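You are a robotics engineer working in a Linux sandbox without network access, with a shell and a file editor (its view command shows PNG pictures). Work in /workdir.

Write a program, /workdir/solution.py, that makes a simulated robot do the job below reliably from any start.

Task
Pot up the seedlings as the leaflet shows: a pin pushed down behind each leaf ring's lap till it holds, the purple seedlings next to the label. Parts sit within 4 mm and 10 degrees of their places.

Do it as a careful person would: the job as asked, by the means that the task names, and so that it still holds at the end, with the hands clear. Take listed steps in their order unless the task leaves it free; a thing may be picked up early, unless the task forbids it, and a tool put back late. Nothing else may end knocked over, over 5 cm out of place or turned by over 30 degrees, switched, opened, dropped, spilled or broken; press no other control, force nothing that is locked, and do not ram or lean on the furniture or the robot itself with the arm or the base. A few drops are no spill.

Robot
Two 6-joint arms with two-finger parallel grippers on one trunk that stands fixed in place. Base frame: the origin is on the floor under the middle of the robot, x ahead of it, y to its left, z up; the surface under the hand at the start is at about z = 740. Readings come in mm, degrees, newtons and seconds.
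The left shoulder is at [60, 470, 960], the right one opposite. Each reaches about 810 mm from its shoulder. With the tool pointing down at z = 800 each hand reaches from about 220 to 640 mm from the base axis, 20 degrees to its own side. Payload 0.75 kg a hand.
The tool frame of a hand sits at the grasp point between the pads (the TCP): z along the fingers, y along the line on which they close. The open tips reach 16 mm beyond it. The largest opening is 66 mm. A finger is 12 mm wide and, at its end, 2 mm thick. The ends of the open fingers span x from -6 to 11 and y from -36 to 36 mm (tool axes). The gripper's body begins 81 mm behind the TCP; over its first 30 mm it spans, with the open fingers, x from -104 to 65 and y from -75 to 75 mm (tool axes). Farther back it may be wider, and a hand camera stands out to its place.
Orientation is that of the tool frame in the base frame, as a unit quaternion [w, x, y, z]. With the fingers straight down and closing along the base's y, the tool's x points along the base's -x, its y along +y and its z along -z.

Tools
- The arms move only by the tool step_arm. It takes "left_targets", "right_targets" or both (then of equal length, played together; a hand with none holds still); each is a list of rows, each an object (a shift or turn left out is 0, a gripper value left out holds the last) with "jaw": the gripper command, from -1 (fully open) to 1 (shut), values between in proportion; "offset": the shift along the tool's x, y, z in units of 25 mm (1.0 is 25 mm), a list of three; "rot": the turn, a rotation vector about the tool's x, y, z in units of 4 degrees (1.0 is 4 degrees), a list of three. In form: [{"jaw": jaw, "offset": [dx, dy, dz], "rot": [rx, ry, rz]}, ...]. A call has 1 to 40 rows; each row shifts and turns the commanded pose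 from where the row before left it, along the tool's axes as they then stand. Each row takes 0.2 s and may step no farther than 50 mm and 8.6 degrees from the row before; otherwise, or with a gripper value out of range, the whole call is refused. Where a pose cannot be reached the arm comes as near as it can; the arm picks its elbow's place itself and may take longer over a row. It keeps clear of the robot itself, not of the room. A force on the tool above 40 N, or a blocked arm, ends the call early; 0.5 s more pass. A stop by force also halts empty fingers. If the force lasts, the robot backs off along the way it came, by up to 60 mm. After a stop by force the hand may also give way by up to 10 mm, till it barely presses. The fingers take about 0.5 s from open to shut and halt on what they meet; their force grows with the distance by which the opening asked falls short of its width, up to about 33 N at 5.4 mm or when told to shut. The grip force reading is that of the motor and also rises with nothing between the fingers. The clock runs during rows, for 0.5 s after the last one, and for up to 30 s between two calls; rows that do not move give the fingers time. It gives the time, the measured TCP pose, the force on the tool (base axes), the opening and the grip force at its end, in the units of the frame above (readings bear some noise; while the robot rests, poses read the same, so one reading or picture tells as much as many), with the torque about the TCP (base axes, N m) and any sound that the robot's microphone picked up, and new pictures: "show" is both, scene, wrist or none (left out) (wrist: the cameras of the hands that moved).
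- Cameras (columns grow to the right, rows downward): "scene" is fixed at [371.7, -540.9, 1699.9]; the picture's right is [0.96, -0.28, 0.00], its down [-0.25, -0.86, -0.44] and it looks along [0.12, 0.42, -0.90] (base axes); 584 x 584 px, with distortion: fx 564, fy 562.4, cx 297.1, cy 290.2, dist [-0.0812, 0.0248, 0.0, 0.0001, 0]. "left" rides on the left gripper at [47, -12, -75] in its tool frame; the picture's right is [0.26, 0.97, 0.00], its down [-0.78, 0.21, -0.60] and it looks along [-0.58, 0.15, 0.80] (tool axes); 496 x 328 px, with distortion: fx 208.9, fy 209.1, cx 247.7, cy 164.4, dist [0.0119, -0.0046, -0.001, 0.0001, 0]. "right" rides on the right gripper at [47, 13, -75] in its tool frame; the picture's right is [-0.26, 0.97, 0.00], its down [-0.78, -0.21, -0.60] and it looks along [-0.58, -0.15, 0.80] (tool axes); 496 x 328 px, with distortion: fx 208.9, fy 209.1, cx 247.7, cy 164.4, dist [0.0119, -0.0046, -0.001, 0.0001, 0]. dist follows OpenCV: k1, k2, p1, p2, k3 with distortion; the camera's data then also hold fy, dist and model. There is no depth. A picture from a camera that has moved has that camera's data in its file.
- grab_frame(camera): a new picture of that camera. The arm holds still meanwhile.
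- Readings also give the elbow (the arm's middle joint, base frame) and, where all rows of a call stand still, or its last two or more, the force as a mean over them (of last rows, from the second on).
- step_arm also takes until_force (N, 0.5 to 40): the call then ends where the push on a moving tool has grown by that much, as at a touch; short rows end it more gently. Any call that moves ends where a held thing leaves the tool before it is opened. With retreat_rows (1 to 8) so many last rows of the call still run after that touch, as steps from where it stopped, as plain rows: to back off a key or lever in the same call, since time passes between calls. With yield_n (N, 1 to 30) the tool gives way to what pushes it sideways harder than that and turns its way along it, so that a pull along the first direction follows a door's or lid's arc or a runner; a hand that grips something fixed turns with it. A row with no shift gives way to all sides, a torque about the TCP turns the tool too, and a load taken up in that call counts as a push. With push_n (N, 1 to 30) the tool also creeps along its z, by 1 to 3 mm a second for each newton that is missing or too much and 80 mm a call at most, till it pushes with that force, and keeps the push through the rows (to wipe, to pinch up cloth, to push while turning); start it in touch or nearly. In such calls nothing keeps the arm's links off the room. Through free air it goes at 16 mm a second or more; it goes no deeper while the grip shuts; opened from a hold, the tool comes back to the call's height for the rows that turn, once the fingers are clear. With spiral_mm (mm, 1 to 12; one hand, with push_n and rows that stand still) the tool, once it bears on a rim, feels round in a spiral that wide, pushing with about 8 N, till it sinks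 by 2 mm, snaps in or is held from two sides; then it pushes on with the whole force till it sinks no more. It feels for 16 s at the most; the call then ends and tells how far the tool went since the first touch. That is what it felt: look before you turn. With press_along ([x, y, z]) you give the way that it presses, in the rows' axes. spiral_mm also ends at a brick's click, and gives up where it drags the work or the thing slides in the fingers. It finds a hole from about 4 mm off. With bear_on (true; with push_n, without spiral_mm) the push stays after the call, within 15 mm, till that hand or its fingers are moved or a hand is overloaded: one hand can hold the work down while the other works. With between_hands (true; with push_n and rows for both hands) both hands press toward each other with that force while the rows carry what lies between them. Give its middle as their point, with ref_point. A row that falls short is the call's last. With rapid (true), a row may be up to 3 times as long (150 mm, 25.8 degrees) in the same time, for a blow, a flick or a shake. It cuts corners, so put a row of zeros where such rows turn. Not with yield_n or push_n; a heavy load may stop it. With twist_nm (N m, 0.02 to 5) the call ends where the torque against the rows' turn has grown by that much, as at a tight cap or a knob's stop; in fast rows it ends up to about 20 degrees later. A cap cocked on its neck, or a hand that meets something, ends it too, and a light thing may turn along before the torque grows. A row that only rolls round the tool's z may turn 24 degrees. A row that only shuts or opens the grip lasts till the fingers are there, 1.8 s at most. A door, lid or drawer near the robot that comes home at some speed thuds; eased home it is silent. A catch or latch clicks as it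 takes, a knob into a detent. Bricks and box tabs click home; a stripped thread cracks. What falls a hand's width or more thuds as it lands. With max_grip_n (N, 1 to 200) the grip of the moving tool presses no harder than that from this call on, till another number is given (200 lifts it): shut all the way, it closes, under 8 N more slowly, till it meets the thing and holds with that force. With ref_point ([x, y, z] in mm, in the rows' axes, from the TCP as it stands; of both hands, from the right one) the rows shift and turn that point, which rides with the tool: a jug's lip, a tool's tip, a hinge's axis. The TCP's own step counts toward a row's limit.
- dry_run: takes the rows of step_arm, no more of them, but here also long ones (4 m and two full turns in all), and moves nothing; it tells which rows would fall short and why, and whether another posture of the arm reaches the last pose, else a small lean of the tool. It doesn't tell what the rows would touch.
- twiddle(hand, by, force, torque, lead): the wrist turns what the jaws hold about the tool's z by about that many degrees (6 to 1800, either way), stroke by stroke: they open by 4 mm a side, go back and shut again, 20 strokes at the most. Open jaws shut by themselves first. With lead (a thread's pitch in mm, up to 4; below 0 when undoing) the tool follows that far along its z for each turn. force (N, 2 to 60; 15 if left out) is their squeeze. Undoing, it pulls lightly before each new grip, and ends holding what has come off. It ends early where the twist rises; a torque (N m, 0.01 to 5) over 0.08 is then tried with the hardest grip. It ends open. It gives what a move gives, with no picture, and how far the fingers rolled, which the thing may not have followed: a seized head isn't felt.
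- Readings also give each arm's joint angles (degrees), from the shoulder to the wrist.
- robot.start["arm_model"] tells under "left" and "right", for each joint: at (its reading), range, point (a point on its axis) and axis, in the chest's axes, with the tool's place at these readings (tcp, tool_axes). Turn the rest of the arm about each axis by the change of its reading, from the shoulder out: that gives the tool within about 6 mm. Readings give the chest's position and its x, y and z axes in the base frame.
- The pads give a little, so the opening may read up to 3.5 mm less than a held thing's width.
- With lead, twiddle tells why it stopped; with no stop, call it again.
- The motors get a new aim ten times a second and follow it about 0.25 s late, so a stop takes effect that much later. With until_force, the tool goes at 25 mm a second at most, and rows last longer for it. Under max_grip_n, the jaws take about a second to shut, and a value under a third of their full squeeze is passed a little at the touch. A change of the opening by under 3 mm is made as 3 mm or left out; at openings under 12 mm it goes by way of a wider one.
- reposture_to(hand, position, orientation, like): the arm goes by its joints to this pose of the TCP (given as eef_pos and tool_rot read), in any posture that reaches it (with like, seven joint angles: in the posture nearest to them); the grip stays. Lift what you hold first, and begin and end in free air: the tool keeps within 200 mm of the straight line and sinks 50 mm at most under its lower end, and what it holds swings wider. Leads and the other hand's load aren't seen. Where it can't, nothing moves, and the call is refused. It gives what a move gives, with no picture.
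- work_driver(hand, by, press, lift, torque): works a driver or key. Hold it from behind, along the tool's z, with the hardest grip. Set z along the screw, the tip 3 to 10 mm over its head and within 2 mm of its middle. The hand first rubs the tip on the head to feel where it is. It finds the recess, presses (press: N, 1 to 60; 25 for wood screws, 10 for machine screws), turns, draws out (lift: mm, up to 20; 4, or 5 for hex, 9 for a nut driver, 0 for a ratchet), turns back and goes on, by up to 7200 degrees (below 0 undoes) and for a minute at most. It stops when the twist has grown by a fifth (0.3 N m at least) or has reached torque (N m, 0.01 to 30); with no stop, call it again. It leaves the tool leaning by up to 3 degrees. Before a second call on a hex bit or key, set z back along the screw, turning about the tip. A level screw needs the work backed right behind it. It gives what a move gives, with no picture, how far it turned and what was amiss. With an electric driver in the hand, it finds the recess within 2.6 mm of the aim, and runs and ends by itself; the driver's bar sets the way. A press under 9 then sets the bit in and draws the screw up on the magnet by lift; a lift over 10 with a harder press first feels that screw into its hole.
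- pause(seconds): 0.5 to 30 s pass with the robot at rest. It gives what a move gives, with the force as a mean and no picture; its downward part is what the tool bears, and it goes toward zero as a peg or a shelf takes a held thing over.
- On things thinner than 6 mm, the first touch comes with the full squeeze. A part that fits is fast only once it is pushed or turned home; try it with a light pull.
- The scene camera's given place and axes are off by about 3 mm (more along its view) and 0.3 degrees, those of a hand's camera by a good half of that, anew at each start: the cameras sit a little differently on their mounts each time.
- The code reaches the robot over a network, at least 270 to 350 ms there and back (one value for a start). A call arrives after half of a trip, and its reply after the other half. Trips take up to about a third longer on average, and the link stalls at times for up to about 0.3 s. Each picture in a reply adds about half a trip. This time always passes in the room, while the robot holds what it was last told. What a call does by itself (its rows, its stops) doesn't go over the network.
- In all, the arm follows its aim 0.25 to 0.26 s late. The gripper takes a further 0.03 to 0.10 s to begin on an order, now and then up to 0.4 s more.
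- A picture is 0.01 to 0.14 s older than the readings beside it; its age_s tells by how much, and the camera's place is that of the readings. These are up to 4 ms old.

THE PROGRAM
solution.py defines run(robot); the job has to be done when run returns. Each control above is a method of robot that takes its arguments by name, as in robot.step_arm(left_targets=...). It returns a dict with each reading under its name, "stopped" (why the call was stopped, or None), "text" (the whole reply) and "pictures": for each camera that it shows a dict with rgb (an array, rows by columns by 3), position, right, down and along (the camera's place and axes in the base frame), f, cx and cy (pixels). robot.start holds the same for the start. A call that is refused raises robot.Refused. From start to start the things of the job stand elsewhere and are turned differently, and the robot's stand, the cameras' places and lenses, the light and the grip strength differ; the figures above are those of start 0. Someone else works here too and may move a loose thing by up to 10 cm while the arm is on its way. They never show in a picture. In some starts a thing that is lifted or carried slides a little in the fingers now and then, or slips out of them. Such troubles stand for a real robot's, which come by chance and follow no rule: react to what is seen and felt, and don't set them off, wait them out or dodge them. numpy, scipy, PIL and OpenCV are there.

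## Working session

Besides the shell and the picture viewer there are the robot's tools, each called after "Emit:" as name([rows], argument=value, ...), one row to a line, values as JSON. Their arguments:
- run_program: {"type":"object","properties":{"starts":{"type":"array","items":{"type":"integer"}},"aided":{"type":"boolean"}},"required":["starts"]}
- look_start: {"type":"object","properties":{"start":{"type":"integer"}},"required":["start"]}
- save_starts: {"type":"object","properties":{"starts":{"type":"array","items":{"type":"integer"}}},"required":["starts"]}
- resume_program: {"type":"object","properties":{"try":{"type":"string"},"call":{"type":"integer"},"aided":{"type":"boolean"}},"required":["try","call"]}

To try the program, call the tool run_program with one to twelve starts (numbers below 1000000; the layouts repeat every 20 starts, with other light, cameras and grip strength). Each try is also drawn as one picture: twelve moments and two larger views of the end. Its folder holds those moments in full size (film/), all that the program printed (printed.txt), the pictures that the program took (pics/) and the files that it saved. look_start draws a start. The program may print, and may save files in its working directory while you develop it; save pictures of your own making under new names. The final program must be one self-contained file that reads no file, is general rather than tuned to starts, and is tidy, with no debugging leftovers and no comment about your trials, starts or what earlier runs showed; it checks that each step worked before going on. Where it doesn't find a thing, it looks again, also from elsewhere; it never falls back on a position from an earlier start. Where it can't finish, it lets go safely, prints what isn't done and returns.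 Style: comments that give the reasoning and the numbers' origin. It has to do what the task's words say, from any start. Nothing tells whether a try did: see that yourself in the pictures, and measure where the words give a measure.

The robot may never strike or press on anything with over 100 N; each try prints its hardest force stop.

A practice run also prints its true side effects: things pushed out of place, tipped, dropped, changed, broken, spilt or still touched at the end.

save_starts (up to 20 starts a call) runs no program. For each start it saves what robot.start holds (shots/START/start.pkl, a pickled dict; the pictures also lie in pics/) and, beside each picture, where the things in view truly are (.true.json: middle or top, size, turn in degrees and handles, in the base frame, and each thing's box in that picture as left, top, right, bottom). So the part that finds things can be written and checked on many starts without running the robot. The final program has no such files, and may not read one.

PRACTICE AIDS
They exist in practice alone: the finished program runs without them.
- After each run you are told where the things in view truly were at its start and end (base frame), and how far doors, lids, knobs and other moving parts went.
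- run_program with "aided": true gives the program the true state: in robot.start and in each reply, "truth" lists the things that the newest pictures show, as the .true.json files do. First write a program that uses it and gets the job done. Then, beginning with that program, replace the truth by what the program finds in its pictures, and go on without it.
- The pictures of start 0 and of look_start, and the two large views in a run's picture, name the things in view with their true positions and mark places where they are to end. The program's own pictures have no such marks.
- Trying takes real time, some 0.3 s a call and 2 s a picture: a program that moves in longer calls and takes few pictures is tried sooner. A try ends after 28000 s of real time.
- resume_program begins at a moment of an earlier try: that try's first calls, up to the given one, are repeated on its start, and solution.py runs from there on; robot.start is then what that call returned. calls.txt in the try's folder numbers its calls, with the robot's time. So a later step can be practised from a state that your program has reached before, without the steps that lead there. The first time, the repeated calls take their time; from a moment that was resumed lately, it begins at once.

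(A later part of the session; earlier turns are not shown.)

Emit:
run_program(starts=[33,36,19,20,21,22,23,24], aided=true)

```text
start 33: the program ran to its end; ended at 1585 s after 611 calls; force stops 0; side effects: none; picture: runs/040_start33/film.png
truly, at the start (base frame, mm): black potting tray middle [473.0, -17.0, 757.0], turned -76.0 degrees; rolled leaf ring middle [385.0, 361.0, 765.0], turned -78.0 degrees; green plug seedling middle [388.0, -249.0, 789.0], turned 59.0 degrees; rolled leaf ring middle [381.0, 285.0, 765.0], turned -133.0 degrees; green plug seedling middle [501.0, -313.0, 789.0], turned -89.0 degrees; rolled leaf ring middle [469.0, 355.0, 765.0], turned -33.0 degrees; green plug seedling middle [387.0, -395.0, 789.0], turned -89.0 degrees; rolled leaf ring middle [464.0, 279.0, 765.0], turned -88.0 degrees; purple plug seedling middle [499.0, -233.0, 789.0], turned -89.0 degrees; rolled leaf ring middle [551.0, 354.0, 765.0], turned -113.0 degrees; purple plug seedling middle [386.0, -315.0, 789.0], turned -89.0 degrees; rolled leaf ring middle [547.0, 273.0, 765.0], turned -58.0 degrees; purple plug seedling middle [502.0, -393.0, 789.0], turned -89.0 degrees; yellow row label middle [591.0, -292.0, 789.0], turned -89.0 degrees; palm rib pin middle [380.0, 206.0, 768.0], turned 177.0 degrees; palm rib pin middle [424.0, 204.0, 768.0], turned 177.0 degrees
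truly, at the end (base frame, mm): black potting tray middle [434.0, 58.0, 757.0], turned -177.0 degrees; rolled leaf ring middle [501.0, 109.0, 771.0], turned 175.0 degrees; green plug seedling middle [501.0, 106.0, 795.0], turned -175.0 degrees; rolled leaf ring middle [431.0, 107.0, 771.0], turned -179.0 degrees; green plug seedling middle [362.0, 100.0, 795.0], turned -175.0 degrees; rolled leaf ring middle [435.0, 35.0, 771.0], turned -180.0 degrees; green plug seedling middle [431.0, 104.0, 795.0], turned -176.0 degrees; rolled leaf ring middle [365.0, 33.0, 771.0], turned 176.0 degrees; purple plug seedling middle [506.0, 36.0, 795.0], turned -175.0 degrees; rolled leaf ring middle [505.0, 38.0, 771.0], turned 178.0 degrees; purple plug seedling middle [435.0, 32.0, 795.0], turned -177.0 degrees; rolled leaf ring middle [362.0, 102.0, 771.0], turned 179.0 degrees; purple plug seedling middle [366.0, 29.0, 795.0], turned -177.0 degrees; yellow row label middle [437.0, -15.0, 795.0], turned 3.0 degrees; palm rib pin middle [434.0, 53.0, 786.0], turned -131.0 degrees; palm rib pin middle [506.0, 56.0, 786.0], turned -144.0 degrees
ring 3: the ring is no longer where it was
pin 5: the ring sits 2.3 mm and 9 degrees off
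pin 6: the pin has missed the gap behind the lap
pin 6: the pin has missed the gap behind the lap
All six seedlings are potted up, and the label is in.

start 36: the program ran to its end; ended at 1387 s after 513 calls; force stops 0; side effects: none; picture: runs/040_start36/film.png
truly, at the start (base frame, mm): black potting tray middle [536.0, 40.0, 757.0], turned -103.0 degrees; rolled leaf ring middle [423.0, 410.0, 765.0], turned -77.0 degrees; green plug seedling middle [423.0, -177.0, 789.0], turned -137.0 degrees; rolled leaf ring middle [420.0, 334.0, 765.0], turned -132.0 degrees; green plug seedling middle [553.0, -241.0, 789.0], turned -86.0 degrees; rolled leaf ring middle [507.0, 405.0, 765.0], turned -32.0 degrees; green plug seedling middle [444.0, -328.0, 789.0], turned -86.0 degrees; rolled leaf ring middle [503.0, 329.0, 765.0], turned -87.0 degrees; purple plug seedling middle [548.0, -161.0, 789.0], turned -86.0 degrees; rolled leaf ring middle [589.0, 405.0, 765.0], turned -112.0 degrees; purple plug seedling middle [439.0, -248.0, 789.0], turned -86.0 degrees; rolled leaf ring middle [586.0, 325.0, 765.0], turned -57.0 degrees; purple plug seedling middle [559.0, -321.0, 789.0], turned -86.0 degrees; yellow row label middle [643.0, -215.0, 789.0], turned -86.0 degrees; parts board middle [523.0, -243.0, 754.0], turned -86.0 degrees; parts board middle [540.0, 336.0, 786.0], turned -92.0 degrees
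truly, at the end (base frame, mm): black potting tray middle [476.0, 105.0, 757.0], turned -179.0 degrees; rolled leaf ring middle [546.0, 153.0, 771.0], turned 174.0 degrees; green plug seedling middle [546.0, 151.0, 795.0], turned -180.0 degrees; rolled leaf ring middle [475.0, 154.0, 771.0], turned -180.0 degrees; green plug seedling middle [406.0, 151.0, 795.0], turned -180.0 degrees; rolled leaf ring middle [477.0, 84.0, 771.0], turned 179.0 degrees; green plug seedling middle [476.0, 150.0, 795.0], turned -179.0 degrees; rolled leaf ring middle [406.0, 84.0, 771.0], turned -179.0 degrees; purple plug seedling middle [545.0, 82.0, 795.0], turned 178.0 degrees; rolled leaf ring middle [406.0, 154.0, 771.0], turned 180.0 degrees; purple plug seedling middle [476.0, 82.0, 795.0], turned 179.0 degrees; rolled leaf ring middle [546.0, 84.0, 771.0], turned 177.0 degrees; purple plug seedling middle [406.0, 83.0, 795.0], turned 180.0 degrees; yellow row label middle [477.0, 31.0, 795.0], turned -1.0 degrees; palm rib pin middle [477.0, 102.0, 786.0], turned -150.0 degrees; palm rib pin middle [547.0, 103.0, 786.0], turned -148.0 degrees
All six seedlings are potted up, and the label is in.

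start 19: the program ran to its end; ended at 1476 s after 545 calls; force stops 0; side effects: none; picture: runs/040_start19/film.png
truly, at the start (base frame, mm): black potting tray middle [455.0, 57.0, 757.0], turned -96.0 degrees; rolled leaf ring middle [310.0, 404.0, 765.0], turned -75.0 degrees; green plug seedling middle [332.0, -169.0, 789.0], turned 108.0 degrees; rolled leaf ring middle [307.0, 335.0, 765.0], turned 91.0 degrees; green plug seedling middle [459.0, -248.0, 789.0], turned -90.0 degrees; rolled leaf ring middle [394.0, 403.0, 765.0], turned -30.0 degrees; green plug seedling middle [345.0, -329.0, 789.0], turned -90.0 degrees; rolled leaf ring middle [393.0, 327.0, 765.0], turned -85.0 degrees; purple plug seedling middle [459.0, -168.0, 789.0], turned -90.0 degrees; rolled leaf ring middle [476.0, 406.0, 765.0], turned -110.0 degrees; purple plug seedling middle [344.0, -249.0, 789.0], turned -90.0 degrees; rolled leaf ring middle [476.0, 325.0, 765.0], turned -55.0 degrees; purple plug seedling middle [460.0, -328.0, 789.0], turned -90.0 degrees; yellow row label middle [550.0, -228.0, 789.0], turned -90.0 degrees; palm rib pin middle [313.0, 249.0, 768.0], turned -180.0 degrees; palm rib pin middle [357.0, 249.0, 768.0], turned -180.0 degrees
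truly, at the end (base frame, mm): black potting tray middle [384.0, 68.0, 757.0], turned -179.0 degrees; rolled leaf ring middle [453.0, 119.0, 771.0], turned -178.0 degrees; green plug seedling middle [382.0, 114.0, 795.0], turned -178.0 degrees; rolled leaf ring middle [384.0, 116.0, 771.0], turned -180.0 degrees; green plug seedling middle [313.0, 112.0, 795.0], turned -178.0 degrees; rolled leaf ring middle [385.0, 47.0, 771.0], turned 179.0 degrees; green plug seedling middle [453.0, 115.0, 795.0], turned -178.0 degrees; rolled leaf ring middle [315.0, 45.0, 771.0], turned 180.0 degrees; purple plug seedling middle [454.0, 46.0, 795.0], turned -179.0 degrees; rolled leaf ring middle [313.0, 115.0, 771.0], turned 177.0 degrees; purple plug seedling middle [315.0, 43.0, 795.0], turned -178.0 degrees; rolled leaf ring middle [454.0, 48.0, 771.0], turned 178.0 degrees; purple plug seedling middle [385.0, 43.0, 795.0], turned -178.0 degrees; yellow row label middle [386.0, -5.0, 795.0], turned 1.0 degrees; palm rib pin middle [385.0, 64.0, 786.0], turned -136.0 degrees; palm rib pin middle [455.0, 66.0, 786.0], turned 176.0 degrees
pin 1: the pin has missed the gap behind the lap
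pin 6: the ring sits 1.4 mm and 8 degrees off
All six seedlings are potted up, and the label is in.

start 20: the program ran to its end; ended at 1536 s after 564 calls; force stops 0; side effects: none; picture: runs/040_start20/film.png
truly, at the start (base frame, mm): black potting tray middle [503.0, -23.0, 757.0], turned -97.0 degrees; rolled leaf ring middle [374.0, 390.0, 765.0], turned -78.0 degrees; green plug seedling middle [385.0, -238.0, 789.0], turned -86.0 degrees; rolled leaf ring middle [370.0, 314.0, 765.0], turned -133.0 degrees; green plug seedling middle [505.0, -309.0, 789.0], turned -86.0 degrees; rolled leaf ring middle [458.0, 384.0, 765.0], turned -33.0 degrees; green plug seedling middle [397.0, -397.0, 789.0], turned -86.0 degrees; rolled leaf ring middle [452.0, 308.0, 765.0], turned -88.0 degrees; purple plug seedling middle [499.0, -229.0, 789.0], turned -86.0 degrees; rolled leaf ring middle [539.0, 382.0, 765.0], turned -113.0 degrees; purple plug seedling middle [391.0, -318.0, 789.0], turned -86.0 degrees; rolled leaf ring middle [535.0, 302.0, 765.0], turned -58.0 degrees; purple plug seedling middle [516.0, -405.0, 789.0], turned 121.0 degrees; yellow row label middle [594.0, -282.0, 789.0], turned -86.0 degrees; parts board middle [475.0, -311.0, 754.0], turned -86.0 degrees; parts board middle [490.0, 314.0, 786.0], turned -93.0 degrees
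truly, at the end (base frame, mm): black potting tray middle [429.0, 81.0, 757.0], turned -178.0 degrees; rolled leaf ring middle [498.0, 132.0, 771.0], turned 179.0 degrees; green plug seedling middle [498.0, 129.0, 795.0], turned -178.0 degrees; rolled leaf ring middle [427.0, 128.0, 771.0], turned -180.0 degrees; green plug seedling middle [356.0, 125.0, 795.0], turned -177.0 degrees; rolled leaf ring middle [357.0, 127.0, 771.0], turned -178.0 degrees; green plug seedling middle [427.0, 125.0, 795.0], turned -177.0 degrees; rolled leaf ring middle [360.0, 57.0, 771.0], turned -180.0 degrees; purple plug seedling middle [500.0, 60.0, 795.0], turned -178.0 degrees; rolled leaf ring middle [500.0, 62.0, 771.0], turned -180.0 degrees; purple plug seedling middle [430.0, 57.0, 795.0], turned -178.0 degrees; rolled leaf ring middle [430.0, 60.0, 771.0], turned -179.0 degrees; purple plug seedling middle [359.0, 56.0, 795.0], turned -179.0 degrees; yellow row label middle [432.0, 6.0, 795.0], turned 2.0 degrees; palm rib pin middle [430.0, 78.0, 786.0], turned -140.0 degrees; palm rib pin middle [500.0, 80.0, 786.0], turned -141.0 degrees
ring 2: the ring is no longer in the hand
ring 6: the ring sits 6.3 mm and 11 degrees off
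All six seedlings are potted up, and the label is in.

start 21: the program ran to its end; ended at 1425 s after 542 calls; force stops 0; side effects: none; picture: runs/040_start21/film.png
truly, at the start (base frame, mm): black potting tray middle [475.0, 45.0, 757.0], turned -79.0 degrees; rolled leaf ring middle [313.0, 424.0, 765.0], turned -78.0 degrees; green plug seedling middle [352.0, -185.0, 789.0], turned -90.0 degrees; rolled leaf ring middle [309.0, 348.0, 765.0], turned -133.0 degrees; green plug seedling middle [468.0, -264.0, 789.0], turned -90.0 degrees; rolled leaf ring middle [397.0, 418.0, 765.0], turned -33.0 degrees; green plug seedling middle [354.0, -345.0, 789.0], turned -90.0 degrees; rolled leaf ring middle [392.0, 342.0, 765.0], turned -88.0 degrees; purple plug seedling middle [467.0, -184.0, 789.0], turned -90.0 degrees; rolled leaf ring middle [479.0, 417.0, 765.0], turned -113.0 degrees; purple plug seedling middle [353.0, -265.0, 789.0], turned -90.0 degrees; rolled leaf ring middle [475.0, 337.0, 765.0], turned -58.0 degrees; purple plug seedling middle [469.0, -344.0, 789.0], turned -90.0 degrees; yellow row label middle [559.0, -243.0, 789.0], turned -90.0 degrees; parts board middle [438.0, -264.0, 754.0], turned -90.0 degrees; parts board middle [429.0, 348.0, 786.0], turned -93.0 degrees
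truly, at the end (base frame, mm): black potting tray middle [389.0, 75.0, 757.0], turned -178.0 degrees; rolled leaf ring middle [458.0, 124.0, 771.0], turned 176.0 degrees; green plug seedling middle [458.0, 121.0, 795.0], turned -178.0 degrees; rolled leaf ring middle [388.0, 123.0, 771.0], turned 178.0 degrees; green plug seedling middle [318.0, 117.0, 795.0], turned -178.0 degrees; rolled leaf ring middle [318.0, 120.0, 771.0], turned -180.0 degrees; green plug seedling middle [388.0, 121.0, 795.0], turned -178.0 degrees; rolled leaf ring middle [320.0, 51.0, 771.0], turned -178.0 degrees; purple plug seedling middle [390.0, 51.0, 795.0], turned -178.0 degrees; rolled leaf ring middle [390.0, 53.0, 771.0], turned -175.0 degrees; purple plug seedling middle [319.0, 50.0, 795.0], turned -179.0 degrees; rolled leaf ring middle [460.0, 55.0, 771.0], turned 178.0 degrees; purple plug seedling middle [459.0, 53.0, 795.0], turned -178.0 degrees; yellow row label middle [392.0, 0.0, 795.0], turned 2.0 degrees; palm rib pin middle [388.0, 71.0, 786.0], turned -140.0 degrees; palm rib pin middle [460.0, 73.0, 786.0], turned -142.0 degrees
ring 2: the ring is no longer where it was
All six seedlings are potted up, and the label is in.

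start 22: the program ran to its end; ended at 1382 s after 516 calls; force stops 0; side effects: none; picture: runs/040_start22/film.png
truly, at the start (base frame, mm): black potting tray middle [452.0, 42.0, 757.0], turned -115.0 degrees; rolled leaf ring middle [317.0, 442.0, 765.0], turned -75.0 degrees; green plug seedling middle [349.0, -185.0, 789.0], turned -88.0 degrees; rolled leaf ring middle [318.0, 366.0, 765.0], turned -130.0 degrees; green plug seedling middle [466.0, -261.0, 789.0], turned -88.0 degrees; rolled leaf ring middle [401.0, 440.0, 765.0], turned -30.0 degrees; green plug seedling middle [339.0, -335.0, 789.0], turned 109.0 degrees; rolled leaf ring middle [400.0, 364.0, 765.0], turned -85.0 degrees; purple plug seedling middle [464.0, -181.0, 789.0], turned -88.0 degrees; rolled leaf ring middle [483.0, 443.0, 765.0], turned -110.0 degrees; purple plug seedling middle [351.0, -264.0, 789.0], turned -88.0 degrees; rolled leaf ring middle [483.0, 363.0, 765.0], turned -55.0 degrees; purple plug seedling middle [469.0, -341.0, 789.0], turned -88.0 degrees; yellow row label middle [557.0, -239.0, 789.0], turned -88.0 degrees; palm rib pin middle [320.0, 287.0, 768.0], turned 180.0 degrees; palm rib pin middle [364.0, 287.0, 768.0], turned 180.0 degrees
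truly, at the end (base frame, mm): black potting tray middle [387.0, 70.0, 757.0], turned -178.0 degrees; rolled leaf ring middle [456.0, 119.0, 771.0], turned -179.0 degrees; green plug seedling middle [387.0, 115.0, 795.0], turned -178.0 degrees; rolled leaf ring middle [386.0, 118.0, 771.0], turned -175.0 degrees; green plug seedling middle [316.0, 114.0, 795.0], turned -177.0 degrees; rolled leaf ring middle [458.0, 49.0, 771.0], turned 178.0 degrees; green plug seedling middle [456.0, 117.0, 795.0], turned -178.0 degrees; rolled leaf ring middle [318.0, 46.0, 771.0], turned -180.0 degrees; purple plug seedling middle [388.0, 45.0, 795.0], turned -178.0 degrees; rolled leaf ring middle [316.0, 115.0, 771.0], turned 179.0 degrees; purple plug seedling middle [319.0, 45.0, 795.0], turned -178.0 degrees; rolled leaf ring middle [388.0, 47.0, 771.0], turned -176.0 degrees; purple plug seedling middle [458.0, 47.0, 795.0], turned -178.0 degrees; yellow row label middle [389.0, -4.0, 795.0], turned 2.0 degrees; palm rib pin middle [387.0, 65.0, 786.0], turned -139.0 degrees; palm rib pin middle [458.0, 67.0, 786.0], turned -141.0 degrees
All six seedlings are potted up, and the label is in.

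start 23: the program ran to its end; ended at 1627 s after 580 calls; force stops 0; side effects: none; picture: runs/040_start23/film.png
truly, at the start (base frame, mm): black potting tray middle [438.0, 24.0, 757.0], turned -89.0 degrees; rolled leaf ring middle [322.0, 385.0, 765.0], turned -80.0 degrees; green plug seedling middle [345.0, -215.0, 789.0], turned -90.0 degrees; rolled leaf ring middle [316.0, 309.0, 765.0], turned -135.0 degrees; green plug seedling middle [460.0, -295.0, 789.0], turned -90.0 degrees; rolled leaf ring middle [406.0, 376.0, 765.0], turned -35.0 degrees; green plug seedling middle [345.0, -375.0, 789.0], turned -90.0 degrees; rolled leaf ring middle [398.0, 300.0, 765.0], turned -90.0 degrees; purple plug seedling middle [460.0, -215.0, 789.0], turned -90.0 degrees; rolled leaf ring middle [487.0, 372.0, 765.0], turned -115.0 degrees; purple plug seedling middle [351.0, -280.0, 789.0], turned 151.0 degrees; rolled leaf ring middle [481.0, 291.0, 765.0], turned -60.0 degrees; purple plug seedling middle [460.0, -375.0, 789.0], turned -90.0 degrees; yellow row label middle [551.0, -275.0, 789.0], turned -90.0 degrees; parts board middle [430.0, -295.0, 754.0], turned -90.0 degrees; parts board middle [436.0, 305.0, 786.0], turned -95.0 degrees
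truly, at the end (base frame, mm): black potting tray middle [367.0, 54.0, 757.0], turned -179.0 degrees; rolled leaf ring middle [437.0, 101.0, 771.0], turned -179.0 degrees; green plug seedling middle [437.0, 98.0, 795.0], turned -180.0 degrees; rolled leaf ring middle [366.0, 101.0, 771.0], turned 178.0 degrees; green plug seedling middle [297.0, 98.0, 795.0], turned -179.0 degrees; rolled leaf ring middle [367.0, 31.0, 771.0], turned -177.0 degrees; green plug seedling middle [367.0, 98.0, 795.0], turned -180.0 degrees; rolled leaf ring middle [297.0, 31.0, 771.0], turned -179.0 degrees; purple plug seedling middle [436.0, 30.0, 795.0], turned 179.0 degrees; rolled leaf ring middle [297.0, 101.0, 771.0], turned -180.0 degrees; purple plug seedling middle [296.0, 29.0, 795.0], turned -179.0 degrees; rolled leaf ring middle [437.0, 32.0, 771.0], turned -177.0 degrees; purple plug seedling middle [368.0, 28.0, 795.0], turned -179.0 degrees; yellow row label middle [367.0, -20.0, 795.0], turned 1.0 degrees; palm rib pin middle [366.0, 49.0, 786.0], turned -139.0 degrees; palm rib pin middle [437.0, 119.0, 786.0], turned -168.0 degrees
pin 6: the ring sits 1.4 mm and 8 degrees off
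All six seedlings are potted up, and the label is in.

start 24: the program ran to its end; ended at 1422 s after 530 calls; force stops 0; side effects: none; picture: runs/040_start24/film.png
truly, at the start (base frame, mm): black potting tray middle [436.0, 53.0, 757.0], turned -99.0 degrees; rolled leaf ring middle [341.0, 435.0, 765.0], turned -81.0 degrees; green plug seedling middle [316.0, -167.0, 789.0], turned -86.0 degrees; rolled leaf ring middle [334.0, 360.0, 765.0], turned -136.0 degrees; green plug seedling middle [436.0, -239.0, 789.0], turned -86.0 degrees; rolled leaf ring middle [425.0, 426.0, 765.0], turned -36.0 degrees; green plug seedling middle [327.0, -326.0, 789.0], turned -86.0 degrees; rolled leaf ring middle [416.0, 350.0, 765.0], turned -91.0 degrees; purple plug seedling middle [431.0, -159.0, 789.0], turned -86.0 degrees; rolled leaf ring middle [507.0, 421.0, 765.0], turned -116.0 degrees; purple plug seedling middle [321.0, -247.0, 789.0], turned -86.0 degrees; rolled leaf ring middle [499.0, 341.0, 765.0], turned -61.0 degrees; purple plug seedling middle [441.0, -336.0, 789.0], turned 143.0 degrees; yellow row label middle [525.0, -213.0, 789.0], turned -86.0 degrees; palm rib pin middle [329.0, 281.0, 768.0], turned 175.0 degrees; palm rib pin middle [373.0, 277.0, 768.0], turned 175.0 degrees
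truly, at the end (base frame, mm): black potting tray middle [387.0, 69.0, 757.0], turned -179.0 degrees; rolled leaf ring middle [455.0, 118.0, 771.0], turned -177.0 degrees; green plug seedling middle [455.0, 115.0, 795.0], turned -179.0 degrees; rolled leaf ring middle [386.0, 115.0, 771.0], turned -178.0 degrees; green plug seedling middle [316.0, 112.0, 795.0], turned -178.0 degrees; rolled leaf ring middle [388.0, 46.0, 771.0], turned -180.0 degrees; green plug seedling middle [387.0, 113.0, 795.0], turned -178.0 degrees; rolled leaf ring middle [318.0, 45.0, 771.0], turned 180.0 degrees; purple plug seedling middle [458.0, 44.0, 795.0], turned -179.0 degrees; rolled leaf ring middle [315.0, 115.0, 771.0], turned 180.0 degrees; purple plug seedling middle [388.0, 43.0, 795.0], turned -180.0 degrees; rolled leaf ring middle [457.0, 48.0, 771.0], turned 177.0 degrees; purple plug seedling middle [317.0, 42.0, 795.0], turned -178.0 degrees; yellow row label middle [388.0, -6.0, 795.0], turned 1.0 degrees; palm rib pin middle [388.0, 64.0, 786.0], turned -141.0 degrees; palm rib pin middle [458.0, 66.0, 786.0], turned -151.0 degrees
All six seedlings are potted up, and the label is in.
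```

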